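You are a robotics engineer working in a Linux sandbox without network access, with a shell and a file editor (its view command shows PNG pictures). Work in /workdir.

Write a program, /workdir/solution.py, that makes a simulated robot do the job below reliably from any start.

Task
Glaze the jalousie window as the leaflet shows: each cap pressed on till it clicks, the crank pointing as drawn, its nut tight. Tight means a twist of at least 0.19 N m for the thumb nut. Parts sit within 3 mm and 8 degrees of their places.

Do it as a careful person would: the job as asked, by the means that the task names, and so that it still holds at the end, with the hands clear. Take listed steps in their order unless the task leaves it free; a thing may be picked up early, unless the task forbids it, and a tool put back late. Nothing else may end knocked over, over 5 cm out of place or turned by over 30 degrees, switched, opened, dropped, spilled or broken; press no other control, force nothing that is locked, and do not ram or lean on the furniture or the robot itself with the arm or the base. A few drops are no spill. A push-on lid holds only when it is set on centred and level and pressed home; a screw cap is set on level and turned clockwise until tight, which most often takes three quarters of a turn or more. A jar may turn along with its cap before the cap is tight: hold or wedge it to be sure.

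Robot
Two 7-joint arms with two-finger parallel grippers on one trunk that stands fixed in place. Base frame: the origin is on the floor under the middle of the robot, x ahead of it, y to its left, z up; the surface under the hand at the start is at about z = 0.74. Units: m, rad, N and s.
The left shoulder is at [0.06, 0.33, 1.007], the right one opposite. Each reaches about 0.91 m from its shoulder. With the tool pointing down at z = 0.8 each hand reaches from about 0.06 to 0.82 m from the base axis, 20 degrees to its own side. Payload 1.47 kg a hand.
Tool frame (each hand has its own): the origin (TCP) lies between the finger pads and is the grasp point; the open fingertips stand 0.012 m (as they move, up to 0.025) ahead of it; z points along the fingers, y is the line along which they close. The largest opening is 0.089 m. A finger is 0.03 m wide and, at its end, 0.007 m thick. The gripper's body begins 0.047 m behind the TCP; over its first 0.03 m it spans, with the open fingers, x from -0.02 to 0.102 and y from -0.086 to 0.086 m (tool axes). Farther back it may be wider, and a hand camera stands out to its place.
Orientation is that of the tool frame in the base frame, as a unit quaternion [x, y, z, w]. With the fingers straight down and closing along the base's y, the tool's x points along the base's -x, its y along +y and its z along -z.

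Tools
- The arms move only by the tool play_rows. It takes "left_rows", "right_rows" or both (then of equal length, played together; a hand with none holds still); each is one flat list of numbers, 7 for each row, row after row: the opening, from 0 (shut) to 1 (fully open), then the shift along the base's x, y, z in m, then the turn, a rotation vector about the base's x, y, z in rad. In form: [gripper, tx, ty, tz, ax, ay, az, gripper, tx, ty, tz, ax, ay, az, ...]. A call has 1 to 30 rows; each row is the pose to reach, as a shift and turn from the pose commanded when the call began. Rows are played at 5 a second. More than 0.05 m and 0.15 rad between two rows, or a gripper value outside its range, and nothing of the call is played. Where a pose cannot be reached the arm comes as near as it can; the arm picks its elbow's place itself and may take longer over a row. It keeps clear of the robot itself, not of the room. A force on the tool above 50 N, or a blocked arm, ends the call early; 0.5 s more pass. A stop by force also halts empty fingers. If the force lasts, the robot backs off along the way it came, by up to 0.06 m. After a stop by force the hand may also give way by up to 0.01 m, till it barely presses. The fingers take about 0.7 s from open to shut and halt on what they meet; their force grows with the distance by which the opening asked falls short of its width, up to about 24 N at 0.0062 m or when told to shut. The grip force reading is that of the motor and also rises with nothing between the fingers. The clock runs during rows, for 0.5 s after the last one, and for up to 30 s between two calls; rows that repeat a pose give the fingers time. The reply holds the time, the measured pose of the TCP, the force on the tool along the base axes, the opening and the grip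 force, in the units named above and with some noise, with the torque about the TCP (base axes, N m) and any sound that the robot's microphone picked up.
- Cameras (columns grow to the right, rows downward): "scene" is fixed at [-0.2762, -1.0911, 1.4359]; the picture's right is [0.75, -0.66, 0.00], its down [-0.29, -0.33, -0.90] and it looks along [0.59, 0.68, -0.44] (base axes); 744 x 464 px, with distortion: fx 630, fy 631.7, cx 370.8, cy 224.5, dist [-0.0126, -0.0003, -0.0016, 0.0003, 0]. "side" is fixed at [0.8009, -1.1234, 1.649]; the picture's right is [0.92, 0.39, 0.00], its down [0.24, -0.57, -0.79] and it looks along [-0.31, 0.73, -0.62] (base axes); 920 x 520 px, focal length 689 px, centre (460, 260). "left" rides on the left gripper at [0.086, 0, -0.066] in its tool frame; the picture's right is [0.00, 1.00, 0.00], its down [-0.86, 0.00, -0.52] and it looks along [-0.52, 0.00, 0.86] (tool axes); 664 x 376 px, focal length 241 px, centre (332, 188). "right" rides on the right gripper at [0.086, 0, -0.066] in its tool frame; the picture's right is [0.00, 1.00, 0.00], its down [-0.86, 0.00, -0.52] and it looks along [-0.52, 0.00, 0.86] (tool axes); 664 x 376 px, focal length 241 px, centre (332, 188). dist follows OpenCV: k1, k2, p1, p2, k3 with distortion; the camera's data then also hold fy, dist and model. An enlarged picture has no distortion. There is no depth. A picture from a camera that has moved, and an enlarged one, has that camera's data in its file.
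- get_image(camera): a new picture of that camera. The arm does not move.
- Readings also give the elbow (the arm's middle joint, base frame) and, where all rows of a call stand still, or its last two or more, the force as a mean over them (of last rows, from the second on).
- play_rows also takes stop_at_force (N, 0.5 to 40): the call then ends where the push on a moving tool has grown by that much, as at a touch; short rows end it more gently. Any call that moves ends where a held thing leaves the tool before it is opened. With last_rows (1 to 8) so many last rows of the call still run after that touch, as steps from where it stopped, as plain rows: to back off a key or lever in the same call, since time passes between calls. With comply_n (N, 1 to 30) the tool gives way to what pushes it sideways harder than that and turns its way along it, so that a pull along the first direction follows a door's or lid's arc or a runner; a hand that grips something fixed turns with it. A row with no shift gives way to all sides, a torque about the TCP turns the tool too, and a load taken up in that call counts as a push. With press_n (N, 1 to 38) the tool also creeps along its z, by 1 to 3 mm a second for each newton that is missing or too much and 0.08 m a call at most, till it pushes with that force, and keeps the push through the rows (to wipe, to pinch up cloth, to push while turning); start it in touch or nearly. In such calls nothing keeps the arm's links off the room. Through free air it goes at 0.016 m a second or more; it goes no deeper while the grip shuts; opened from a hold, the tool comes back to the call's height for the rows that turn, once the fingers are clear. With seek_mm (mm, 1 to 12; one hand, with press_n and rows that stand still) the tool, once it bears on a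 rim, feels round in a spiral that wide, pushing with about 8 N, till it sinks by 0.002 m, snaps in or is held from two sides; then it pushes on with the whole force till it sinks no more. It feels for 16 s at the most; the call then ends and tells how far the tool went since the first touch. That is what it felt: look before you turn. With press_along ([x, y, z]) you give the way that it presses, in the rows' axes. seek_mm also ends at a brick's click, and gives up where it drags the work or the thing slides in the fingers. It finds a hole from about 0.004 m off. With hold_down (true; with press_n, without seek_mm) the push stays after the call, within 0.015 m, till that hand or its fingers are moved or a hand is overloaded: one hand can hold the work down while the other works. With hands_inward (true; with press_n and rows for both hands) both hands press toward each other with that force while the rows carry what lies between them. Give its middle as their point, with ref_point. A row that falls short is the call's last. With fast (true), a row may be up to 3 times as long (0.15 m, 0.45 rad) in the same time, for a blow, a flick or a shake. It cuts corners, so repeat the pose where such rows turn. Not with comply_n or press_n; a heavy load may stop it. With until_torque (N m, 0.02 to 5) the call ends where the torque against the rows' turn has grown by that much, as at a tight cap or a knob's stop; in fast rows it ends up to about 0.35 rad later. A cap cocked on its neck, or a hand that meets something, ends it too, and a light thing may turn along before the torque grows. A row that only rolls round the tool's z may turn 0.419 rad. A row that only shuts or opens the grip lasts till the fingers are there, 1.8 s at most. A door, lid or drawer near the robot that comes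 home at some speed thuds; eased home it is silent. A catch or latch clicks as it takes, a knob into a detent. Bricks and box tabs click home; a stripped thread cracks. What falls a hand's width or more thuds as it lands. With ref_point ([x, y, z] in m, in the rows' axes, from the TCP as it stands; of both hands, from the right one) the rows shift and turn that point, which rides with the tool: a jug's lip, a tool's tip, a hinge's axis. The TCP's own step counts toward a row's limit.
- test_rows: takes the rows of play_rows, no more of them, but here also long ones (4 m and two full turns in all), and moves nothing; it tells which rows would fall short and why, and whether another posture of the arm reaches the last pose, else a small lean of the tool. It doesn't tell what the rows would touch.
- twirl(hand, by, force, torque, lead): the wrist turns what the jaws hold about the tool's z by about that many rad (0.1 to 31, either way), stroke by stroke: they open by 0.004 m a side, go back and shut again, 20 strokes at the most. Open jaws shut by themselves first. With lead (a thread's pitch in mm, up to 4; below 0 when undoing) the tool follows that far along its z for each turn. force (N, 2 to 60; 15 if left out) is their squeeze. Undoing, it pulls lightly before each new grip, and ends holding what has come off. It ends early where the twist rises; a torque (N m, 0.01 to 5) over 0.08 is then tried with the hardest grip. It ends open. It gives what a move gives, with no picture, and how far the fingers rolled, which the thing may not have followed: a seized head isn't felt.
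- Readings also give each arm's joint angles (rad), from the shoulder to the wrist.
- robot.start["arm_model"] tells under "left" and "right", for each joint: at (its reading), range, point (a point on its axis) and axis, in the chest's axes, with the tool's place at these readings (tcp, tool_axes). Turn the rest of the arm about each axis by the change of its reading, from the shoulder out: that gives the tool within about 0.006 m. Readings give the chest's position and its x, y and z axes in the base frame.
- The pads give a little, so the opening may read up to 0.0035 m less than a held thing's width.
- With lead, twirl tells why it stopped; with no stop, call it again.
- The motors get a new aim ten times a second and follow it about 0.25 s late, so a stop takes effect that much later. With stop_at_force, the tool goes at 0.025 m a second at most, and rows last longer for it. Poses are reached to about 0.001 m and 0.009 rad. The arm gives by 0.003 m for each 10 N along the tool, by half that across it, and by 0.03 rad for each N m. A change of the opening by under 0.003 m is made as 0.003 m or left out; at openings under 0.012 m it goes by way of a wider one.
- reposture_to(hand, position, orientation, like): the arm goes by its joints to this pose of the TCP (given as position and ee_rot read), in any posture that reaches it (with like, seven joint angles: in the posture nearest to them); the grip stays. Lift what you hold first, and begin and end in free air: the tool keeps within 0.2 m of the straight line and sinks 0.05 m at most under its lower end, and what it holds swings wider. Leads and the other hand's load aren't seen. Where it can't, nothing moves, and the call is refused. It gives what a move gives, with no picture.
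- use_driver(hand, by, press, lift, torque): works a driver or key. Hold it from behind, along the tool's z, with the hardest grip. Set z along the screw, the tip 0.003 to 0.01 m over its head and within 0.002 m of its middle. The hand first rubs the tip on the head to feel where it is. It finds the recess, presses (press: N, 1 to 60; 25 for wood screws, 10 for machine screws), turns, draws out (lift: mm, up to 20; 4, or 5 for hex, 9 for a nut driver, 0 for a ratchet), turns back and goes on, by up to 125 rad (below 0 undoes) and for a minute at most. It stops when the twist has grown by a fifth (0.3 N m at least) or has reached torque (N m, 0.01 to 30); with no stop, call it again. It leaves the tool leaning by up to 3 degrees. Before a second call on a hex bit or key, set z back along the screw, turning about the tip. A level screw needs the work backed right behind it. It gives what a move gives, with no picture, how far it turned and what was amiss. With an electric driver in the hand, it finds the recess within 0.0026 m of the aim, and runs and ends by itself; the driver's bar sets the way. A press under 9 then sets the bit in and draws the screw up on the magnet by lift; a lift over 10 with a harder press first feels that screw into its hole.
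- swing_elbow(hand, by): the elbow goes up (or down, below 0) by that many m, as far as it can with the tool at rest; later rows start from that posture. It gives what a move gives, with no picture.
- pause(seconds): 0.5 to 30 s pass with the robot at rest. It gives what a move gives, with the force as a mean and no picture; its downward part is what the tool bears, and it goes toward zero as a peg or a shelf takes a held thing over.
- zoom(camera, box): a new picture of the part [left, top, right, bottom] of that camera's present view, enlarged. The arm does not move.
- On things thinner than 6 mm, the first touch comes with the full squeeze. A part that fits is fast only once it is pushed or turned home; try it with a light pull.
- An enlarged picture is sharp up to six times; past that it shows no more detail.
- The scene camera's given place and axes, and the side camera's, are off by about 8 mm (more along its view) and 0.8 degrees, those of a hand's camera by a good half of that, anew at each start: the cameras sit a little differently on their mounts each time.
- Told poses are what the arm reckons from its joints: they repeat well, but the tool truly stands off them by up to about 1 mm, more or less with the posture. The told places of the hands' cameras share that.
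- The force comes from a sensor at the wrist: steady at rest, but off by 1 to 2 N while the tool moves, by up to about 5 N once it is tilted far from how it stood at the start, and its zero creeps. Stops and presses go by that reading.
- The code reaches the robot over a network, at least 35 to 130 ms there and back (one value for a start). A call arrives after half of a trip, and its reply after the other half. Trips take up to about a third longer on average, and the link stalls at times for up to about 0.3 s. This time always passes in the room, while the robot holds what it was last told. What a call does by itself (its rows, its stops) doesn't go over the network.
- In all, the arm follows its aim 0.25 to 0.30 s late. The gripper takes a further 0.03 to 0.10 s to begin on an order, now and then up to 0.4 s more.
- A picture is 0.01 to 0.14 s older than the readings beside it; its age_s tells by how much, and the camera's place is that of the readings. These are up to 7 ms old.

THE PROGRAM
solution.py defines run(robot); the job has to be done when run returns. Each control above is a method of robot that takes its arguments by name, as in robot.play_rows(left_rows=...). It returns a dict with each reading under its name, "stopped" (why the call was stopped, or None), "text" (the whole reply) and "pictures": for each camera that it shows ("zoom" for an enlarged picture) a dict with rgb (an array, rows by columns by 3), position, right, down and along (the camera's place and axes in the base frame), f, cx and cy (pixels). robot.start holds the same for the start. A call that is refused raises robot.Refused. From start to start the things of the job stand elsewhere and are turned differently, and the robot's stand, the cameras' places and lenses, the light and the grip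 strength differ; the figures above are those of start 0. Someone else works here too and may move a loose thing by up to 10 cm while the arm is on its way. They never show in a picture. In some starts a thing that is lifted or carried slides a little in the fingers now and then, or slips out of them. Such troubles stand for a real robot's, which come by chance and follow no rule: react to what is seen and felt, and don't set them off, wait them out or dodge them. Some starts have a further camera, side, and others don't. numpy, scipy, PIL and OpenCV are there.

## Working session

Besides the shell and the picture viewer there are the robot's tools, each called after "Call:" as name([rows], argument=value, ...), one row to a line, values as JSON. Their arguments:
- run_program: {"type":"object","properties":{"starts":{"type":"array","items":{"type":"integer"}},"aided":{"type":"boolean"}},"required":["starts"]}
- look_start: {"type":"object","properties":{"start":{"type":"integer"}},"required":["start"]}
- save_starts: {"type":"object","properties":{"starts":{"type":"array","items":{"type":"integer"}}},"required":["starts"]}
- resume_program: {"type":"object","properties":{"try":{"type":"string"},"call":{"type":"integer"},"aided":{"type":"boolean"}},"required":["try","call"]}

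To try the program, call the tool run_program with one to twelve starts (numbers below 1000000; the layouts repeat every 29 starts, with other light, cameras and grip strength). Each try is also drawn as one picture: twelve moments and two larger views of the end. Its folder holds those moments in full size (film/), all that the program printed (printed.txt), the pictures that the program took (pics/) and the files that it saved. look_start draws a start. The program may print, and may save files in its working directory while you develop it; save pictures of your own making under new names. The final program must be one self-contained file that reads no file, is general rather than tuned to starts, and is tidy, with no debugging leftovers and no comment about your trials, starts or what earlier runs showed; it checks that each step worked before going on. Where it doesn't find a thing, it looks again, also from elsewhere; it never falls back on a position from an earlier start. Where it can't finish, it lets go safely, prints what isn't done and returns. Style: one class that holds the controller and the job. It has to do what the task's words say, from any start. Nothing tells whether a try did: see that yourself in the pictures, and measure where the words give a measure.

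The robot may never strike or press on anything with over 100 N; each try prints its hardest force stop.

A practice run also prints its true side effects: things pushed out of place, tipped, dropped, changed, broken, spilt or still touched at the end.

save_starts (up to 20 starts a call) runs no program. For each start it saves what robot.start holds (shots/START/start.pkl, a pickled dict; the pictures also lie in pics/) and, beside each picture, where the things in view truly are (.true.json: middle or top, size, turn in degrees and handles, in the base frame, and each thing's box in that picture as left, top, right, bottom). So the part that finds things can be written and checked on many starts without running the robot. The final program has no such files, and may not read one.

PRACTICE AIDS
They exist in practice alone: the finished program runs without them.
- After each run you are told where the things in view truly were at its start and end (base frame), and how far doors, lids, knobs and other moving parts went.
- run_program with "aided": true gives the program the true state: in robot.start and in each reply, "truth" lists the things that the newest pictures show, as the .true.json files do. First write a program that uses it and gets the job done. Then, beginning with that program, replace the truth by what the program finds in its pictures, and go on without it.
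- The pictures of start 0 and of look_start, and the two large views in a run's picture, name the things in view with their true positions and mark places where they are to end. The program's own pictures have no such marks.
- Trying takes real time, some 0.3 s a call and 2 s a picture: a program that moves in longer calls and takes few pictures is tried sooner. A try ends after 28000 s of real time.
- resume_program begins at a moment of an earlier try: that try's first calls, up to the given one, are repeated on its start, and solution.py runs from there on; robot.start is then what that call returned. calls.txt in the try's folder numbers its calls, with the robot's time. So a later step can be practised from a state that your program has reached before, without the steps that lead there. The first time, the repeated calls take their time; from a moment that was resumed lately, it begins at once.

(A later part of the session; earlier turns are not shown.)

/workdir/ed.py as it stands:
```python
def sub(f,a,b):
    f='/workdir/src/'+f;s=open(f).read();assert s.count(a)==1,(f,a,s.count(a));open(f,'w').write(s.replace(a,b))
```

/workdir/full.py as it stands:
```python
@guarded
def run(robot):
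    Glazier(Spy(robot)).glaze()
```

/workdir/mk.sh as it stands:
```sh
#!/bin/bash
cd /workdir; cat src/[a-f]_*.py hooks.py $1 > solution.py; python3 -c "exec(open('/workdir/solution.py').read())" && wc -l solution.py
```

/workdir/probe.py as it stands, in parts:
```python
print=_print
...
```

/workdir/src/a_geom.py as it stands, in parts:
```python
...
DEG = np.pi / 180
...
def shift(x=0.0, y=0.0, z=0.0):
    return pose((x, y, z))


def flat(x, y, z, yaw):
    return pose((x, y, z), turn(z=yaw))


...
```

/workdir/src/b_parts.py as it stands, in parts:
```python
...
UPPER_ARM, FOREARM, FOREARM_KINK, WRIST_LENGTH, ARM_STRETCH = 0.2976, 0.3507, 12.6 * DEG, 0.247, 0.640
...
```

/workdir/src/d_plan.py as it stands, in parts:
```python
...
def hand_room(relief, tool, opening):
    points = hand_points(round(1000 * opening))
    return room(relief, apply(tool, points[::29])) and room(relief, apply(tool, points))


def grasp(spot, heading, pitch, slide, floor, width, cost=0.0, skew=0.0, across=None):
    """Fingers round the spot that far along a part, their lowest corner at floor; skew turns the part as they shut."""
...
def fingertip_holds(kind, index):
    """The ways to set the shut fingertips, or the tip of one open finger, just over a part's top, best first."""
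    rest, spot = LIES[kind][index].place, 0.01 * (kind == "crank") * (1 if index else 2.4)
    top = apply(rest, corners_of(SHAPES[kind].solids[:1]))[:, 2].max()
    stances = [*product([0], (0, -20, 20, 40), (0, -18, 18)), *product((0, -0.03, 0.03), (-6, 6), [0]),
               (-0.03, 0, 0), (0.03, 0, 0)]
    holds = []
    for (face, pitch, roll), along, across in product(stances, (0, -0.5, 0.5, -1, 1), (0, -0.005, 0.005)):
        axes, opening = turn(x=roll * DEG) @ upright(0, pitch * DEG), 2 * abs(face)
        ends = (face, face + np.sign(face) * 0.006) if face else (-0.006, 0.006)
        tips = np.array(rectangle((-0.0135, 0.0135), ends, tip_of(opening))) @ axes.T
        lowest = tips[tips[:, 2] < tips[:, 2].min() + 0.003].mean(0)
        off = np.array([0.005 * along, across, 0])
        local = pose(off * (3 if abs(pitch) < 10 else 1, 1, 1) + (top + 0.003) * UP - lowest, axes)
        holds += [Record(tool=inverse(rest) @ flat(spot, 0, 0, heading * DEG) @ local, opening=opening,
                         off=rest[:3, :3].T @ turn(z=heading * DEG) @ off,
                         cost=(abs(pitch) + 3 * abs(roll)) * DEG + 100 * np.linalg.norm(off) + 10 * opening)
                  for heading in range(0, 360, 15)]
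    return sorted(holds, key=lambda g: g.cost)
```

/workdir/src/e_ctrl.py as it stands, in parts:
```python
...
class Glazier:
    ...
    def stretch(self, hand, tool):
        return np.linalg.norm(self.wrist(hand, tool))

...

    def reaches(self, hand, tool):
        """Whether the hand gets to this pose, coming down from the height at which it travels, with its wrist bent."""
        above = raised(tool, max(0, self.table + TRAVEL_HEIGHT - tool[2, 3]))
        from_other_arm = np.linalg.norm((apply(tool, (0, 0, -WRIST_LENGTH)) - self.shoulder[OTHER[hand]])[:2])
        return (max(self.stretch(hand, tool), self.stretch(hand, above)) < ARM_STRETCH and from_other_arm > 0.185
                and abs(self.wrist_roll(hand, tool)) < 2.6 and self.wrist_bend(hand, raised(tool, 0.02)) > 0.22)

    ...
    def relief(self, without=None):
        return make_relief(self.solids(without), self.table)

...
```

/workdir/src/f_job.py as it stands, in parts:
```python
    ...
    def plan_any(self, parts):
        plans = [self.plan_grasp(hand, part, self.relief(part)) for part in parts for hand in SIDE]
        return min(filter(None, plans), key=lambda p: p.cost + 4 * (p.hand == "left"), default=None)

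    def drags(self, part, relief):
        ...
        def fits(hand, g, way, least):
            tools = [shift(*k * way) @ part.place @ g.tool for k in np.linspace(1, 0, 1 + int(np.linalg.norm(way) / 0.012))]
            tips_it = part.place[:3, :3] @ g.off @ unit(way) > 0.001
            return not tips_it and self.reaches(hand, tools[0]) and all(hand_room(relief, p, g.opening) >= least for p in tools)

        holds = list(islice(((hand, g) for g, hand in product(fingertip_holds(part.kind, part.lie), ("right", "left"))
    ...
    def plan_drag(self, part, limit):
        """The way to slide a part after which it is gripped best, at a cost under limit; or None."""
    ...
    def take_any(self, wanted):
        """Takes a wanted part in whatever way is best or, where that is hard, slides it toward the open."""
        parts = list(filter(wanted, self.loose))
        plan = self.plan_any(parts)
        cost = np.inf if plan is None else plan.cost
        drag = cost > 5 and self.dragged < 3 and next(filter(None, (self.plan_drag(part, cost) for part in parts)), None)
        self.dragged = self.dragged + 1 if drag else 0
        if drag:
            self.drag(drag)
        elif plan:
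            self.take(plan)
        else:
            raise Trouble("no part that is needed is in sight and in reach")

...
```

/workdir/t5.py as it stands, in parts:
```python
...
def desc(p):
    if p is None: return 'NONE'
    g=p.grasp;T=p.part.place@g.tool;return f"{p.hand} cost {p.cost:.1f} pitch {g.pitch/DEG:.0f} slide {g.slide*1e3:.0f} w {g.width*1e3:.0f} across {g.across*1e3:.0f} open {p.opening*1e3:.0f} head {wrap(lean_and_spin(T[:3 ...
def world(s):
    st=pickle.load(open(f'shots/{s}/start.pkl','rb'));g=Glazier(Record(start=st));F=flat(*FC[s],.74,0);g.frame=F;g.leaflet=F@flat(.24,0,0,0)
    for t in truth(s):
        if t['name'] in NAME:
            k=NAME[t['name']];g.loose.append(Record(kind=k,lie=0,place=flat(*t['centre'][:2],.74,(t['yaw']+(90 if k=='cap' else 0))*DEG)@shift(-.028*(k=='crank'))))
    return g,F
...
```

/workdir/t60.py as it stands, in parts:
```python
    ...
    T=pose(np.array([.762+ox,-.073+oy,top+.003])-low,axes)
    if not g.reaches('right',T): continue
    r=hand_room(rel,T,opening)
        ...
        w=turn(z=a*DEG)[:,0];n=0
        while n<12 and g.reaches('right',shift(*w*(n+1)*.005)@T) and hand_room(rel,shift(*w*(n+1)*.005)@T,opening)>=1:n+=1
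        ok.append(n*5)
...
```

```bash
cd /workdir; export OMP_NUM_THREADS=1 OPENBLAS_NUM_THREADS=1; python3 - <<'E'
from ed import sub
sub('e_ctrl.py','''    def reaches(self, hand, tool):
        """Whether the hand gets to this pose, coming down from the height at which it travels, with its wrist bent."""
''','''    def reaches(self, hand, tool, slack=0.0):
        """Whether the hand gets to this pose with its wrist bent, from the height at which it travels, less slack."""
''')
sub('e_ctrl.py','''        return (max(self.stretch(hand, tool), self.stretch(hand, above)) < ARM_STRETCH and from_other_arm > 0.185
''','''        return (max(self.stretch(hand, tool), self.stretch(hand, above) - slack) < ARM_STRETCH and from_other_arm > 0.185
''')
sub('f_job.py','''            return not tips_it and self.reaches(hand, tools[0]) and all(hand_room(relief, p, g.opening) >= least for p in tools)
''','''            return (not tips_it and self.reaches(hand, tools[0], 0.015)
                    and all(hand_room(relief, p, g.opening) >= least for p in tools))
''')
sub('f_job.py','self.dragged < 3 and next(','self.dragged < (3 if plan else 8)\n                and next(')
sub('f_job.py','drag = cost > 5 and','drag = (cost > 5 and')
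sub('f_job.py','for part in parts)), None)\n        self.dragged','for part in parts)), None))\n        self.dragged')
E
cat > t61.py <<'E'
exec(open('t5.py').read().split("if __name__")[0])
g,F=world(15);g.leaflet=F@flat(.245,-.02,0,0)
def seq(x,y,yaw,kind='cap',verbose=True):
    p=Record(kind=kind,lie=0,place=flat(x,y,.74,yaw*DEG));g.loose=[p];n=0
    while n<9:
        t=time.time();pl=g.plan_any([p]);cost=np.inf if pl is None else pl.cost
        d=cost>5 and n<(3 if pl else 8) and g.plan_drag(p,cost)
        if not d: return n,pl
        T=p.place@d.grasp.tool
        if verbose: print('  drag',d.hand,d.way*1e3,'open',d.opening,T[:3,2],T[:3,0],'off',p.place[:3,:3]@d.grasp.off*1e3,'room',hand_room(g.relief(p),T,d.opening),hand_room(g.relief(p),shift(*d.way)@T,d.opening),round(g.stretch(d.hand,T),3),round(time.time()-t,1))
        p.place=shift(*d.way)@p.place;n+=1
    return n,None
if __name__=='__main__':
  for dx,dy,dyaw in((0,0,0),(-.001,.001,2),(.001,-.001,-3),(-.001,-.002,0)):
    n,pl=seq(.762+dx,-.073+dy,-60+dyaw);print(n,desc(pl))
E
python3 t61.py
```

```text
  drag right [10.607 10.607  0.   ] open 0 [ 0.155  0.268 -0.951] [-0.866  0.5   -0.   ] off [ 2.165 -1.25   0.   ] room 1 1 0.621 2.3
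  drag right [15.  0.  0.] open 0 [ 0.155  0.268 -0.951] [-0.866  0.5   -0.   ] off [-2.5  -4.33  0.  ] room 1 1 0.625 3.0
  drag right [ 21.048 -50.813   0.   ] open 0 [ 0.255  0.369 -0.894] [0.935 0.141 0.325] off [4.83  1.294 0.   ] room 1 3 0.626 5.0
  drag right [  0. -55.   0.] open 0 [ 0.166  0.621 -0.766] [0.198 0.74  0.643] off [1.294 4.83  0.   ] room 3 4 0.638 2.5
4 right cost 5.8 pitch 20 slide 0 w 23 across 27 open 41 head 42
  drag right [10.607 10.607  0.   ] open 0 [ 0.145  0.273 -0.951] [-0.883  0.469 -0.   ] off [ 2.207 -1.174  0.   ] room 1 1 0.622 1.6
  drag right [15.  0.  0.] open 0 [ 0.211  0.226 -0.951] [-0.731  0.682 -0.   ] off [-1.582 -5.362  0.   ] room 1 1 0.618 3.1
  drag right [ 11.481 -27.716   0.   ] open 0 [ 0.242  0.378 -0.894] [0.93  0.174 0.325] off [4.782 1.462 0.   ] room 1 1 0.628 4.5
3 right cost 15.2 pitch 20 slide 8 w 23 across 29 open 43 head 10
  drag right [ 5.74  13.858  0.   ] open 0 [ 0.168  0.259 -0.951] [-0.839  0.545 -0.   ] off [ 4.193 -2.723  0.   ] room 1 1 0.623 1.6
  drag right [15.  0.  0.] open 0 [ 0.168  0.259 -0.951] [-0.839  0.545 -0.   ] off [-0.627 -5.555  0.   ] room 1 1 0.624 2.4
  drag right [ 27.716 -11.481   0.   ] open 0 [ 0.274  0.355 -0.894] [0.941 0.092 0.325] off [-3.851 -5.93   0.   ] room 1 2 0.609 3.8
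3 right cost 9.8 pitch 30 slide 8 w 23 across 29 open 43 head 49
0 NONE
```

```bash
cd /workdir; export OMP_NUM_THREADS=1 OPENBLAS_NUM_THREADS=1; sed -i "s/g.reaches('right',T)/g.reaches('right',T,.015)/; s/g.reaches('right',shift(\*w\*(n+1)\*.005)@T)/g.reaches('right',shift(*w*(n+1)*.005)@T,.015)/; s/\[:24\]/[:14]/; s/\[:10\]/[:14]/" t60.py; python3 t60.py
```

```text
53
(1, 0.03, 6, 24, 0, 0.008, 0, 0.635, [40, 40, 30, 5, 5, 0])
(1, 0.03, 6, 24, 0, 0.004, 0.004, 0.632, [15, 45, 45, 0, 0, 0])
(1, 0.03, 6, 24, 0, 0.005, 0, 0.632, [10, 40, 45, 15, 5, 5])
(1, -0.03, -6, -18, 165, 0.004, 0.004, 0.632, [30, 35, 25, 15, 10, 5])
(1, -0.03, -6, -18, 165, 0.005, 0, 0.631, [30, 30, 20, 10, 10, 5])
(1, -0.03, -6, -18, 165, 0.008, 0, 0.634, [30, 30, 20, 5, 5, 5])
(1, -0.03, -6, -24, 165, 0.008, 0, 0.621, [20, 20, 20, 10, 10, 0])
(1, -0.03, 10, 0, 0, 0.004, 0.004, 0.635, [20, 20, 20, 5, 0, 0])
(1, -0.03, -6, -24, 165, 0.005, 0, 0.618, [15, 20, 20, 15, 10, 0])
(1, 0.03, 10, 24, 0, 0.005, 0, 0.624, [5, 5, 40, 5, 5, 5])
(1, -0.03, -10, -24, 165, 0.005, 0, 0.611, [15, 20, 15, 10, 5, 0])
(2, -0.03, 10, 0, 0, 0.005, 0, 0.635, [15, 15, 15, 5, 0, 0])
(1, 0.03, 10, 24, 0, 0.008, 0, 0.627, [5, 35, 5, 0, 0, 0])
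(1, 0.03, 15, 24, 15, 0.008, 0, 0.623, [0, 20, 25, 30, 20, 10])

(2, -0.03, 10, 0, 0, 0.005, 0, 0.635, [15, 15, 15, 5, 0, 0])
(2, 0.03, 10, 30, 15, 0, 0, 0.637, [15, 15, 10, 5, 0, 0])
(2, 0, -6, -12, 165, 0.005, 0, 0.628, [5, 5, 5, 15, 10, 10])
(2, 0, 0, -18, 150, 0.008, 0, 0.623, [0, 5, 5, 10, 10, 10])
(2, 0, -6, 18, 330, 0.005, 0, 0.639, [0, 0, 0, 0, 0, 0])
(2, 0, 6, -18, 150, 0.005, 0, 0.639, [0, 0, 0, 0, 0, 0])
(1, 0.03, 6, 24, 0, 0.008, 0, 0.635, [40, 40, 30, 5, 5, 0])
(1, 0.03, 6, 24, 0, 0.004, 0.004, 0.632, [15, 45, 45, 0, 0, 0])
(1, 0.03, 6, 24, 0, 0.005, 0, 0.632, [10, 40, 45, 15, 5, 5])
(1, -0.03, -6, -18, 165, 0.004, 0.004, 0.632, [30, 35, 25, 15, 10, 5])
(1, -0.03, -6, -18, 165, 0.005, 0, 0.631, [30, 30, 20, 10, 10, 5])
(1, -0.03, -6, -18, 165, 0.008, 0, 0.634, [30, 30, 20, 5, 5, 5])
(1, -0.03, -6, -24, 165, 0.008, 0, 0.621, [20, 20, 20, 10, 10, 0])
(1, -0.03, 10, 0, 0, 0.004, 0.004, 0.635, [20, 20, 20, 5, 0, 0])
```

```bash
cd /workdir; export OMP_NUM_THREADS=1 OPENBLAS_NUM_THREADS=1; python3 - <<'E'
from ed import sub
sub('d_plan.py','''    stances = [*product([0], (0, -20, 20, 40), (0, -18, 18)), *product((0, -0.03, 0.03), (-6, 6), [0]),
               (-0.03, 0, 0), (0.03, 0, 0)]
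''','''    stances = [*product([0], (0, -20, 20, 40), (0, -18, 18)), *product((-0.03, 0.03), (0, -10, 10), [0]),
               *product((0, -0.03, 0.03), (-6, 6), (0, -14, 14, -23, 23))]
''')
sub('d_plan.py','abs(pitch) < 10','abs(pitch) <= 10')
E
time python3 t61.py
```

```text
  drag right [21.213 21.213  0.   ] open 0.06 [ 0.285  0.284 -0.915] [-0.841  0.533 -0.096] off [ 2.165 -1.25   0.   ] room 1 2 0.612 4.9
  drag right [ 10.607 -10.607   0.   ] open 0 [ 0.201  0.349 -0.915] [-0.732  0.674  0.096] off [0. 0. 0.] room 1 1 0.626 5.6
  drag right [ 27.716 -11.481   0.   ] open 0 [ 0.284  0.285 -0.915] [-0.533  0.841  0.096] off [-3.08  -4.665  0.   ] room 1 3 0.615 6.4
3 right cost 7.7 pitch 30 slide 4 w 23 across 27 open 35 head 42
  drag right [10.607 10.607  0.   ] open 0 [ 0.145  0.273 -0.951] [-0.883  0.469 -0.   ] off [ 2.207 -1.174  0.   ] room 1 1 0.622 3.8
  drag right [15.  0.  0.] open 0 [ 0.211  0.226 -0.951] [-0.731  0.682 -0.   ] off [-1.582 -5.362  0.   ] room 1 1 0.618 5.3
  drag right [ 11.481 -27.716   0.   ] open 0 [ 0.242  0.378 -0.894] [0.93  0.174 0.325] off [4.782 1.462 0.   ] room 1 1 0.628 7.8
3 right cost 15.2 pitch 20 slide 8 w 23 across 29 open 43 head 10
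  drag right [21.213 21.213  0.   ] open 0.06 [ 0.299  0.269 -0.915] [-0.812  0.576 -0.096] off [ 1.47  -6.917  0.   ] room 1 2 0.612 4.4
  drag right [ 11.481 -27.716   0.   ] open 0 [ 0.173  0.414 -0.894] [0.885 0.332 0.325] off [-2.228 -1.135  0.   ] room 1 1 0.633 6.6
  drag right [ 11.481 -27.716   0.   ] open 0 [ 0.305  0.155 -0.94 ] [0.837 0.427 0.342] off [4.455 2.27  0.   ] room 2 3 0.631 3.8
3 right cost 5.6 pitch 20 slide 4 w 23 across 29 open 43 head 5
  drag right [21.213 21.213  0.   ] open 0.06 [ 0.285  0.284 -0.915] [-0.841  0.533 -0.096] off [ 1.83 -6.83  0.  ] room 1 3 0.611 4.5
  drag right [ 11.481 -27.716   0.   ] open 0 [ 0.151  0.422 -0.894] [0.867 0.378 0.325] off [-4.665  3.08   0.   ] room 1 1 0.634 7.1
  drag right [27.716 11.481  0.   ] open 0 [ 0.342  0.29  -0.894] [ 0.94  -0.106  0.325] off [ 2.5 -5.   0. ] room 2 2 0.609 5.0
3 right cost 5.0 pitch 30 slide 0 w 23 across 27 open 35 head 42
real	1m6.669s
user	1m5.034s
sys	0m0.126s
```

```bash
cd /workdir; export OMP_NUM_THREADS=1 OPENBLAS_NUM_THREADS=1; ./mk.sh full.py; wc -l solution.py src/*; time python3 smoke.py 0 1 2>&1 | tail -20
```

```text
1928 solution.py
  1928 solution.py
   156 src/a_geom.py
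   168 src/b_parts.py
   145 src/c_fit.py
   212 src/d_find.py
   161 src/d_plan.py
   345 src/e_ctrl.py
   657 src/f_job.py
     4 src/g_run.py
  3776 total
the crank: the crank does not point as drawn
the crank: the crank does not point as drawn
the crank: the crank does not point as drawn
Not done: the crank, the thumb nut
0 calls 498
  set down cap right [-0.035 -0.26 ]
  set down crank right [ 0.009 -0.285]
  set down cap right [-0.035 -0.32 ]
  drag cap
  set down cap right [ 0.105 -0.26 ]
the crank: the crank does not point as drawn
the crank: the crank does not point as drawn
the crank: the crank does not point as drawn
the crank: the crank does not point as drawn
the crank: the crank does not point as drawn
the crank: the crank does not point as drawn
the crank: the crank does not point as drawn
the crank: the crank does not point as drawn
Not done: the crank, the thumb nut
1 calls 508
real	0m50.129s
user	0m50.171s
sys	0m1.240s
```

```bash
cd /workdir; cat src/f_job.py
```

```text
    # ------------------------------------------------------------ planning

    def seat_room(self, hand, held, width, seats, relief):
        """Of these places for a held part, the one that leaves the hand most room, and that room."""
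        tools = [seat @ inverse(held) for seat in seats]
        rooms = [hand_room(relief, tool, width + 0.008) if self.reaches(hand, tool) else 0 for tool in tools]
        return seats[int(np.argmax(rooms))], max(rooms)

    def shuns(self, tool):
        """Whether the hand has had trouble at about this pose."""
        return any(distance(tool, other) < 0.008 and abs(tool - other).max() < 0.25 for other in self.shunned)

    def plan_grasp(self, hand, part, relief, suits=lambda g: True, limit=np.inf):
        """The best grasp, cheaper than limit, that the hand reaches, has room for, and that suits what follows."""
        best = None
        if np.linalg.norm(part.place[:3, 3] - self.shoulder[hand]) > 0.97:
            return None
        for g in grasps(part.kind, part.lie):
            if g.cost >= limit:
                break
            tool = part.place @ g.tool
            if not (self.reaches(hand, tool) and suits(g)) or self.shuns(tool):
                continue
            for gap, penalty in ((0.007, 0), (0.004, 1), (0.0025, 3)):
                cost = g.cost + penalty + 0.1 * abs(self.wrist_roll(hand, tool)) + (np.inf, 9, 3, 0.7, 0)[
                    hand_room(relief, tool, g.across + 2 * gap)]
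                if cost < limit:
                    best, limit = Record(hand=hand, part=part, grasp=g, opening=g.across + 2 * gap, cost=cost), cost
        return best

    def suiting(self, hand, kind, seats, relief):
        """A test of whether a grasp lets the hand put the part on one of the seats."""
        known = {}

        def suits(g):
            if kind == "nut" and (g.pitch or g.slide):
                return False
            if g.pitch > 45 * DEG or abs(g.slide) > 0.005 or g.floor > 0.005 or abs(g.skew) > 15 * DEG:
                return False
            key = g.held.round(4).tobytes()
            if key not in known:
                known[key] = self.seat_room(hand, g.held, g.width, seats, relief)[1] >= 2
            return known[key]
        return suits

    def plan_direct(self, parts, seats):
        """The best way to take one of the parts so that it can go straight to one of the seats, or None."""
        best = None
        for part in parts:
            relief = self.relief(part)
            for hand in ("right", "left"):
                best = self.plan_grasp(hand, part, relief, self.suiting(hand, part.kind, seats, relief),
                                       6 if best is None else best.cost - 0.3) or best
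        return best

    def plan_any(self, parts):
        plans = [self.plan_grasp(hand, part, self.relief(part)) for part in parts for hand in SIDE]
        return min(filter(None, plans), key=lambda p: p.cost + 4 * (p.hand == "left"), default=None)

    def drags(self, part, relief):
        """The ways in which the fingertips can slide a part over the table, toward the open first."""
        points = apply(part.place, SHAPES[part.kind].points)
        open_table = cv2.distanceTransform((relief[0] <= 1000 * self.table).astype(np.uint8), cv2.DIST_L2, 5)

        def clearance(way):
            return min(0.03, open_table[tuple(relief_cells(points + way).T)].min() / 1000)

        def fits(hand, g, way, least):
            tools = [shift(*k * way) @ part.place @ g.tool for k in np.linspace(1, 0, 1 + int(np.linalg.norm(way) / 0.012))]
            tips_it = part.place[:3, :3] @ g.off @ unit(way) > 0.001
            return (not tips_it and self.reaches(hand, tools[0], 0.015)
                    and all(hand_room(relief, p, g.opening) >= least for p in tools))

        holds = list(islice(((hand, g) for g, hand in product(fingertip_holds(part.kind, part.lie), ("right", "left"))
                             if not self.shuns(part.place @ g.tool) and fits(hand, g, 0 * UP, 1)), 100))
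        ways = [length * turn(z=k * 22.5 * DEG)[0] for length, k in product((0.015, 0.03, 0.055), range(16))]
        for way in sorted(ways, key=lambda way: 0.1 * way[1] + 0.03 * np.linalg.norm(way) - clearance(way)):
            if all(clearance(k * way) > min(clearance(0 * UP), 0.004) for k in (0.25, 0.5, 0.75, 1)):
                yield from islice((Record(hand=hand, part=part, grasp=g, opening=g.opening, way=way)
                                   for least, (hand, g) in product((3, 2, 1), holds) if fits(hand, g, way, least)), 1)

    def plan_drag(self, part, limit):
        """The way to slide a part after which it is gripped best, at a cost under limit; or None."""
        relief, best = self.relief(part), None
        for drag in islice(self.drags(part, relief), 20):
            if best is None and limit == np.inf:
                best = drag
            there = Record(kind=part.kind, place=shift(*drag.way) @ part.place, lie=part.lie)
            for hand in ("right", "left"):
                plan = self.plan_grasp(hand, there, relief, limit=limit - 1)
                if plan is not None:
                    best, limit = drag, plan.cost
        return best

    def free_places(self, hand, relief):
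        """Places on the open table where the hand can set its part down, the roomiest and nearest first."""
        part = self.load[hand]
        half = 0.029 * (part.kind == "crank")
        spots = [(x, y) for x, y in product(np.arange(half - 0.135, 0.2, 0.02), np.arange(-0.54, 0.55, 0.02)) if abs(y) > 0.25]
        for margin in (0.036, 0.022):
            patch = grid([half + margin, margin, 0], 9) + 0.002 * UP
            for x, y in sorted(spots, key=lambda s: np.hypot(s[0] + 0.04, s[1] + 0.2)):
                for yaw in np.array([0, 180, 30, -150, -30, 150, 60, -120, 90, -90, -60, 120]) * DEG:
                    middle = self.frame @ flat(x, y, 0, yaw)
                    place = middle @ shift(-half)
                    if (room(relief, apply(middle, patch))
                            and self.seat_room(hand, part.held, part.width, [place], relief)[1] >= 3):
                        yield place

    def free_place(self, hand, seats=None):
        """A free place for the hand's part, if possible one where it can be righted or taken for the seats; or None."""
        relief, kind, g = self.relief(), self.load[hand].kind, self.load[hand].grasp
        if seats is not None:
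            wishes = {h: {"limit": 3 - RIGHTING_GAIN} if g.lie else {"limit": 3.5, "suits": self.suiting(h, kind, seats, relief)}
                      for h in SIDE}
            for place in islice(self.free_places(hand, relief), 300):
                there = Record(kind=kind, place=place @ g.rest, lie=g.lie)
                if any(self.plan_grasp(h, there, relief, **wishes[h]) for h in SIDE):
                    return place
        return next(self.free_places(hand, relief), None)

    # ------------------------------------------------------------ taking and setting down

    def forget(self, part):
        for parts in (self.loose, self.racked, self.fitted):
            parts[:] = [p for p in parts if p is not part]

    def come_down(self, plan):
        """Checks that the part still lies there and brings the fingers down to it; returns the part's place."""
        hand, part, g = plan.hand, plan.part, plan.grasp
        self.make_way(OTHER[hand])
        self.grip[hand] = plan.opening / WIDEST
        screens, relief, tool = self.solids(part), self.relief(part), part.place @ g.tool
        points = apply(part.place, SHAPES[part.kind].points)
        points = points[points[:, 2] > self.table + 0.01]
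        fingers = finger_solids(plan.opening, 0.003)
        clear = [p for p in (raised(tool, height) for height in (0.035, 0.06, 0.09, 0.12, 0.16))
                 if hand_room(relief, p, plan.opening) >= 3
                 and blocked(points, (p @ CAMERA_MOUNT)[:3, 3], screens + moved(p, fingers)).mean() < 0.2]
        try:
            self.travel(hand, clear[0] if clear else self.overhead(hand, points.mean(0), 0.28))
        except OutOfReach:
            self.shunned.append(tool)
            raise
        view = self.look_at(hand, part.kind, part.place)
        found = fit_lying(view, part.kind, part.place, screens)
        tool = found.place @ g.tool
        unmoved = found.merit > 0.15 and distance(found.place, part.place) < 0.005
        still_free = found.merit > 0.26 and hand_room(relief, tool, plan.opening) >= 2
        if not (unmoved or still_free) or share_in_sight(view, part.kind, found) < 0.3:
            raise Trouble(f"a {part.kind} is no longer where it lay")
        if not clear:
            self.travel(hand, raised(tool, 0.16))
        roomy = hand_room(relief, tool, plan.opening) >= 3
        self.settle(hand, raised(tool, 0.035 if roomy else self.tool(hand)[2, 3] - tool[2, 3]))
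        if self.feel(hand, tool, 5) and self.tool(hand)[2, 3] > tool[2, 3] + 0.003:
            self.shunned.append(tool)
            raise Trouble(f"the fingers touched something on the way down to a {part.kind}")
        return found.place

    def take(self, plan, ready=False):
        """Grips a part that lies on the table and lifts it off; ready tells that the grasp suits the part's seat."""
        hand, part, g = plan.hand, plan.part, plan.grasp
        tool = self.come_down(plan) @ g.tool
        held = inverse(self.tool(hand)) @ tool @ g.held
        self.set_grip(hand, 0)
        width = self.opening(hand)
        if not g.width - 0.005 < width < g.across + 0.004:
            self.set_grip(hand, plan.opening)
            self.shunned.append(tool)
            raise Trouble(f"the fingers did not shut on the {part.kind}")
        held[1, 3] = g.held[1, 3]
        square = width < g.width + 0.0013
        self.forget(part)
        self.dragged = 0
        self.load[hand] = Record(kind=part.kind, held=held, width=g.width if square else width, origin=self.tool(hand),
                                 grasp=g, ready=ready and square, troubles=0)
        self.move(hand, raised(self.tool(hand), 0.03))

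    def drag(self, plan):
        """Slides a part over the table, with the fingertips pressed on its top."""
        hand, place = plan.hand, self.come_down(plan)
        start = self.tool(hand)
        self.play(hand, [shift(*part * plan.way) @ start for part in np.clip(np.arange(-6, 16) / 14, 0, 1)],
                  press_n=4, press_along=[0, 0, -1])
        self.forget(plan.part)
        self.last_seen.append(place[:3, 3] + plan.way)
        self.scan(hand, self.last_seen[-1], 0.33)

    def take_any(self, wanted):
        """Takes a wanted part in whatever way is best or, where that is hard, slides it toward the open."""
        parts = list(filter(wanted, self.loose))
        plan = self.plan_any(parts)
        cost = np.inf if plan is None else plan.cost
        drag = (cost > 5 and self.dragged < (3 if plan else 8)
                and next(filter(None, (self.plan_drag(part, cost) for part in parts)), None))
        self.dragged = self.dragged + 1 if drag else 0
        if drag:
            self.drag(drag)
        elif plan:
            self.take(plan)
        else:
            raise Trouble("no part that is needed is in sight and in reach")

    def check_load(self, hand, view):
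        """Measures how the small part sits between the fingers."""
        part, tool = self.load[hand], self.tool(hand)
        place = tool @ part.held
        view.screens = moved(tool, finger_solids(part.width, -0.0008))
        pads = flat(*apply(tool, (0, 0, tip_of(part.width) - 0.006)), lean_and_spin(tool[:3, :3])[1])
        shape = SHAPES[part.kind]
        shape = Record(**{**vars(shape), "crease": shape.crease & (part.kind != "cap")})
        sigmas = {"cap": [0.002, 0.0005, 0.002, 0.004, 0.04, 0.004], "crank": [0.002, 0.0005, 0.002, 0.015, 0.04, 0.06],
                  "nut": [0.002, 0.00005, 0.001, 0.005, 0.03, 0]}[part.kind]
        skew = 0.07 * (part.kind == "crank")
        found = max((fit([view], shape, pads @ flat(0, 0, 0, yaw) @ inverse(pads) @ place, sigmas, (0.005, 0.002, 0.001, 0.0006),
                         tries=grid([0.004, 0, 0.004, 0, 0.15, 0.6 * skew], 7), pivot=pads)
                     for (yaw,) in grid([3 * skew], 7)), key=lambda f: f.merit)
        if found.merit < (0.08 if part.kind == "nut" else 0.15):
            raise Trouble(f"the {part.kind} does not sit in the fingers as it should")
        part.held = inverse(tool) @ found.place

    def height(self, hand, seat):
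        """How far the held part is over its seat."""
        return (self.tool(hand) @ self.load[hand].held)[2, 3] - seat[2, 3]

    def lower(self, hand, seat, height, force, step=0.001):
        """Lowers the held part toward this height over its seat, till it bears; returns the height that it got to."""
        self.feel(hand, raised(seat, height) @ inverse(self.load[hand].held), force, step)
        return self.height(hand, seat)

    def let_go(self, hand, rise=0.035):
        """Opens the fingers a little and takes the hand up off what it held."""
        self.load.pop(hand, None)
        self.set_grip(hand, max(0.02, self.opening(hand) + 0.011))
        self.move(hand, raised(self.tool(hand), rise))

    def put_back(self, hand):
        """Takes the held part back to where it came from."""
        origin, rise = self.load[hand].origin, 0.04 + 0.07 * self.carries_slat(hand)
        self.travel(hand, raised(origin, rise))
        self.feel(hand, origin, 4)
        self.last_seen.append(origin[:3, 3])
        self.let_go(hand, rise)

    def set_down(self, hand, seats=None):
        """Puts the small part in the hand on the open table, and looks from aside how it has come to lie."""
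        part = self.load[hand]
        self.make_way(OTHER[hand])
        for _ in range(4):
            place = self.free_place(hand, seats)
            if place is None:
                break
            try:
                self.travel(hand, raised(place, 0.04) @ inverse(part.held))
                stands = self.lower(hand, place, -0.008, 2.5, 0.002) < 0.012
            except OutOfReach:
                stands = False
            if stands:
                aside = unit(self.tool(hand)[:3, 0] * (1, 1, 0))
                self.last_seen.append(place[:3, 3])
                self.let_go(hand)
                self.scan(hand, place[:3, 3] - np.copysign(0.1, aside[0]) * aside, 0.33)
                return
            self.obstacles.append(rod(*place[:2, 3], (self.table, self.table + 0.035), 0.04))
        self.put_back(hand)
        raise Trouble(f"there is no free place for the {part.kind}")

    def shut_in(self, part):
        """Whether the part lies in or behind the frame, where the slats would keep the hand from it."""
        x, y, _ = apply(inverse(self.frame), part.place[:3, 3])
        return x > -FRAME_HALF[0] and abs(y) < FRAME_HALF[1]

    def clear_frame(self):
        """Moves the small parts that the slats would shut in to the open table."""
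< truncated lines 277-369 >
        self.grip["right"] = 1.0
        self.travel("right", self.frame @ pose((0, SLOTS[slot] - 0.33, 0.33) - axes @ CAMERA_MOUNT[:3, 3], axes))
        if not self.fitted_at("slat", seat):
            if not self.load:
                self.take_slat(SLAT_COLOURS[slot], seat)
            offset = self.load["left"].offset
            try:
                self.feel_in(slot)
            except Slip as slip:
                print(f"{slip}; it may have dropped into its slot")
            self.fitted.append(Record(kind="slat", place=seat, offset=offset))
            self.let_go("left", 0.09)
        seen = self.slat_from_side(seat)
        if seen is None or distance(self.frame @ seen, seat) > 0.005:
            self.forget(self.fitted_at("slat", seat))
            raise Trouble("the slat does not stand in its slot")

    # ------------------------------------------------------------ caps, crank and nut

    def fetch(self, kind, seats):
        """Takes a part so that it can go on one of the seats; returns the hand.

        A part that cannot be taken that way where and how it lies is first set down anew.
        """
        for _ in range(12):
            if not self.load:
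                plan = self.plan_direct([part for part in self.loose if part.kind == kind and not part.lie], seats)
                if plan is None:
                    self.take_any(lambda part: part.kind == kind)
                else:
                    self.take(plan, ready=True)
            for hand, part in list(self.load.items()):
                if part.ready:
                    return hand
                self.set_down(hand, seats)
        raise Trouble(f"the {kind} cannot be gripped the right way")

    def aim(self, hand, seats, shape, mount, top):
        """Holds the part beside the shape that stands at mount, top high, and measures both; returns its seat."""
        part, relief = self.load[hand], self.relief()
        seat = self.seat_room(hand, part.held, part.width, seats, relief)[0]
        over = raised(seat, self.table + top + 0.012 - seat[2, 3]) @ inverse(part.held)
        points = apply(mount, shape.points)
        tip = np.array([*seat[:2, 3], self.table + top])

        def hidden(tool):
            screens = moved(tool @ part.held, SHAPES[part.kind].solids) + moved(tool, finger_solids(part.width))
            return (blocked(points[points[:, 2] > tip[2] - 0.02], (tool @ CAMERA_MOUNT)[:3, 3], screens).mean().round(1)
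                    + (hand_room(relief, tool, part.width) < 3))

        self.travel(hand, min((shift(*x * unit(over[:2, 0]) + y * over[:2, 1]) @ over
                               for x, y in ((-0.026, 0), (-0.015, 0.024), (-0.015, -0.024), (0, 0))), key=hidden))
        frame = self.sight_frame([self.look(hand)], pose(tip))
        corners = apply(self.tool(hand) @ part.held, SHAPES[part.kind].points)
        view = self.look(hand, np.vstack([*(corners + offset for offset in grid([0.006] * 3, 2)),
                                          tip + grid([0.018, 0.018, 0], 2)]))
        self.check_load(hand, view)
        correction = frame @ inverse(self.frame)
        screens = [s for p in self.fitted for s in moved(correction @ p.place, SHAPES[p.kind].solids)]
        screens += moved(self.tool(hand) @ part.held, SHAPES[part.kind].solids)
        found = fit([view], shape, correction @ mount, [0.001, 0.001, 0.0003, 0.002, 0.002, 0.002], (0.003, 0.001, 0.0006),
                    screens, grid([0.0015, 0.0015, 0, 0, 0, 0], 5), pose(tip))
        return (found.place @ inverse(mount) if found.merit > 0.15 else correction) @ seat

    def put_on(self, hand, seat, rim, force, near):
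        """Puts the held part on over a rim that high above its seat, and lets go; returns it as a fitted part.

        Where it bears, it is pressed with force and felt round till it clicks or, unless it is a cap, is near its seat.
        """
        part, clicks = self.load[hand], self.clicks
        try:
            self.settle(hand, raised(seat, rim + 0.004) @ inverse(part.held))
            height = self.lower(hand, seat, -0.004, 3)
            for _ in range(3):
                if self.clicks > clicks or height < near and part.kind != "cap":
                    break
                self.play(hand, [self.tool(hand)] * 8, press_n=force, seek_mm=3, press_along=[0, 0, -1])
                height = self.height(hand, seat)
            if self.clicks == clicks and height > near:
                raise Trouble(f"the {part.kind} does not go on")
            seat = flat(*(self.tool(hand) @ part.held)[:2, 3], seat[2, 3], yaw_of(seat))
        except Slip as slip:
            print(f"{slip}; it may have dropped into place")
        self.fitted.append(Record(kind=part.kind, place=seat, hand=hand, tool=seat @ inverse(part.held), clicks_before=clicks))
        self.let_go(hand)
        return self.fitted[-1]

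    def confirm(self, part):
        """Looks whether a part is on the window where it was left; returns its place."""
        hand, over = part.hand, raised(part.tool, 0.04)
        self.grip[hand] = 0.036 / WIDEST
        if distance(self.tool(hand), over) > 0.012:
            self.make_way(OTHER[hand])
            self.travel(hand, over)
        elif self.opening(hand) < 0.028:
            self.move(hand, over)
        view = self.look_at(hand, part.kind, part.place)
        screens = [s for p in self.fitted if p is not part and p.kind != "slat" for s in moved(p.place, SHAPES[p.kind].solids)]
        play = CRANK_PLAY * (part.kind == "crank")
        sigmas = [0.002, 0.002, 0.004, 0.05, 0.08, 0.08 * (part.kind != "nut")]
        found = max((fit([view], SHAPES[part.kind], part.place @ flat(0, 0, 0, yaw), sigmas, (0.005, 0.002, 0.001), screens,
                         grid([0.002, 0.002, 0.006, 0, 0.75 * play, 0.25 * play], 5)) for (yaw,) in grid([play], 5)),
                    key=lambda f: f.merit)
        if found.merit < (0.12 if part.kind == "crank" else 0.2):
            self.forget(part)
            raise Trouble(f"the {part.kind} is not where it was put")
        return found.place

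    def press_home(self, cap):
        """Presses a cap down with the tips of the shut fingers, till it clicks or bears a hard push at its seat."""
        hand, relief = cap.hand, self.relief(cap)
        top = apply(cap.place, (0, 0, CAP_HEIGHT))
        for pitch, heading in product(np.arange(0, 41, 10) * DEG, np.array([0, 45, -45, 90, -90]) * DEG):
            axes = upright(heading, pitch)
            tool = pose(top - axes @ (-0.013 * (pitch > 0), 0, tip_of(0)), axes)
            if self.reaches(hand, tool) and hand_room(relief, raised(tool, 0.002), 0) >= 2:
                self.grip[hand] = 0.0
                self.travel(hand, raised(tool, 0.015))
                self.feel(hand, raised(tool, -0.02), 24, 0.0012)
                depth = tool[2, 3] - self.tool(hand)[2, 3]
                self.move(hand, raised(tool, 0.03))
                if depth > 0.005:
                    self.forget(cap)
                if self.clicks > cap.clicks_before or -0.001 < depth < 0.005:
                    return
                break
        raise Trouble("the cap has not clicked")

    def fit_cap(self, side, slot):
        """Sets a cap on its clip and presses it till it clicks."""
        mount = self.frame @ shift(0, SLOTS[slot])
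        place = mount @ shift(side * CLIP_X, 0, CAP_SEAT)
        cap = self.fitted_at("cap", place)
        if cap is None:
            seats = [place, place @ flat(0, 0, 0, np.pi)]
            hand = self.fetch("cap", seats)
            cap = self.put_on(hand, self.aim(hand, seats, CLIPS[side], mount, CLIP_TOP), CLIP_TOP - CAP_SEAT, 16, 0.004)
        self.confirm(cap)
        if self.clicks == cap.clicks_before:
            self.press_home(cap)
            self.confirm(cap)

    def turn_crank(self, crank, seen, yaw):
        """Grips the crank on the spindle, where it was seen, and turns it to this yaw within its play."""
        hand, held = crank.hand, inverse(crank.tool) @ crank.place
        start, crank.place = (flat(*crank.place[:3, 3], angle) for angle in (yaw_of(seen), yaw))
        crank.tool = crank.place @ inverse(held)
        self.settle(hand, raised(start, 0.03) @ inverse(held))
        if not self.feel(hand, start @ inverse(held), 5):
            self.set_grip(hand, 0)
            self.feel(hand, crank.tool, 8, until_torque=0.2)
        self.let_go(hand)

    def fit_crank(self):
        """Sets the crank on the spindle's hexagon, pointing as drawn."""
        place = self.frame @ flat(*SPINDLE, CRANK_SEAT, CRANK_YAW)
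        crank = self.fitted_at("crank", place)
        if crank is None:
            hand = self.fetch("crank", [place])
            crank = self.put_on(hand, self.aim(hand, [place], STEM, self.frame, SPINDLE_TOP), SPINDLE_TOP - CRANK_SEAT, 10, 0.003)
        for allowed in (2.5 * DEG, 4 * DEG, 5 * DEG):
            seen = self.confirm(crank)
            if abs(wrap(yaw_of(seen) - yaw_of(place))) < allowed:
                return
            self.turn_crank(crank, seen, yaw_of(place))
        raise Trouble("the crank does not point as drawn")

    def roll(self, hand, angle, step=0.41, **options):
        """Turns the upright tool clockwise on the spot; returns why it stopped."""
        here, count = self.tool(hand), int(abs(angle) / step) + 1
        return self.play(hand, [pose(here[:3, 3], turn(z=-angle * part) @ here[:3, :3])
                                for part in np.arange(1, count + 1) / count], **options)

    def new_hold(self, hand, point, joint):
        """Opens the fingers round the nut, rolls back till the wrist is at this angle, and shuts them again."""
        self.set_grip(hand, 0.034)
        self.roll(hand, joint + SIDE[hand] * self.reading[hand + "_joint angles"][6])
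        self.settle(hand, flat(*point, lean_and_spin(self.tool(hand)[:3, :3])[1]) @ pose(axes=FINGERS_DOWN))
        self.set_grip(hand, 0)
        if abs(self.opening(hand) - 0.024) > 0.004:
            raise Trouble("the fingers did not shut on the nut")

    def twist_nut(self, hand, point, torque):
        """Takes a new hold and turns slowly; returns whether the twist has risen to torque."""
        self.new_hold(hand, point, 0)
        return "torque" in (self.roll(hand, 1.2, 0.045, until_torque=torque) or "")

    def run_nut_down(self, hand, point):
        """Turns the nut down, stroke by stroke, till it bears hard on the crank."""
        for _ in range(20):
            self.new_hold(hand, point, -2.2)
            if self.roll(hand, 4.4, until_torque=0.08) and self.twist_nut(hand, point, NUT_AIM):
                return
        raise Trouble("the nut turns without coming tight")

    def fit_nut(self):
        """Sets the nut on the spindle and turns it down till it is tight."""
        seats = [self.frame @ flat(*SPINDLE, NUT_SEAT, k * 30 * DEG) for k in range(12)]
        nut = self.fitted_at("nut", seats[0])
        if nut is None:
            hand = self.fetch("nut", seats)
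            nut = self.put_on(hand, self.aim(hand, seats, STEM, self.frame, SPINDLE_TOP), SPINDLE_TOP - NUT_SEAT, 6, 0.008)
        self.confirm(nut)
        hand, point = nut.hand, nut.place[:3, 3] + 0.029 * UP
        if self.feel(hand, pose(point, self.tool(hand)[:3, :3]), 5):
            raise Trouble("the fingers touched something on the way down to the nut")
        self.run_nut_down(hand, point)
        for _ in range(2):
            tight = self.twist_nut(hand, point, NUT_AIM)
        tight = tight or self.twist_nut(hand, point, NUT_TIGHT + 0.02)
        nut.tool = self.tool(hand)
        self.let_go(hand)
        if self.confirm(nut)[2, 3] > nut.place[2, 3] + 0.005 or not tight:
            raise Trouble("the nut is not tight")

    # ------------------------------------------------------------ the job

    def raise_hands(self):
        """Lifts both hands off the work, and takes an empty one out of the other's way."""
        for hand in SIDE:
            if hand not in self.load and not self.grip[hand]:
                self.set_grip(hand, self.opening(hand) + 0.012)
            height = self.travel_level(hand) - self.tool(hand)[2, 3]
            if height > 0.005:
                self.feel(hand, raised(self.tool(hand), height), 20, 0.01)
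        for hand in sorted(set(SIDE) - set(self.load), key=lambda h: -SIDE[h] * self.tool(h)[1, 3]):
            if SIDE[hand] * (self.tool(hand)[1, 3] - self.tool(OTHER[hand])[1, 3]) < 0.3:
                self.make_way(hand)

    def recover(self):
        """After trouble: gives up a hold that has failed too often, and forgets where the loose things lie."""
        self.troubles += 1
        self.raise_hands()
        for hand, part in list(self.load.items()):
            part.troubles += 1
            if part.kind == "slat" and part.troubles > 2:
                self.put_back(hand)
            elif part.kind != "slat" and part.troubles > 1:
                self.set_down(hand)
        if not self.load:
            self.last_seen = [part.place[:3, 3] for part in self.loose] + self.last_seen
            self.loose, self.racked, self.obstacles = [], [], []

    def take_stock(self):
        """Looks for whatever is not known."""
        if self.frame is None:
            self.find_window()
        if not self.load:
            if self.count("slat") < len(SLOTS):
                self.find_slats()
            self.survey()

    def clear_hands(self):
        """Puts back what is still held and takes both hands away from the window."""
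        self.raise_hands()
        for hand in list(self.load):
            self.put_back(hand)
        for hand in SIDE:
            self.make_way(hand)

    def attempt(self, task, step):
        """Does a step, anew after trouble; returns whether it is done."""
        for tried in range(8):
            try:
                if tried:
                    self.recover()
                self.take_stock()
                step()
                return True
            except (Trouble, self.robot.Refused) as trouble:
                print(f"{task}: {trouble}")
        return False

    def glaze(self):
        steps = [("clearing the frame", self.clear_frame)]
        steps += [(f"slat {slot + 1}", partial(self.fit_slat, slot)) for slot in range(len(SLOTS))]
        steps += [(f"{'far' if side > 0 else 'near'} cap {slot + 1}", partial(self.fit_cap, side, slot))
                  for side in CAP_SIDES for slot in range(len(SLOTS))]
        steps += [("the crank", self.fit_crank), ("the thumb nut", self.fit_nut)]
        while steps and self.attempt(*steps[0]):
            steps.pop(0)
        for _ in range(3):
            try:
                self.clear_hands()
                break
            except (Trouble, self.robot.Refused) as trouble:
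                print(f"clearing the hands: {trouble}")
        print("Not done: " + ", ".join(task for task, _ in steps) if steps else "The window is glazed.")
```

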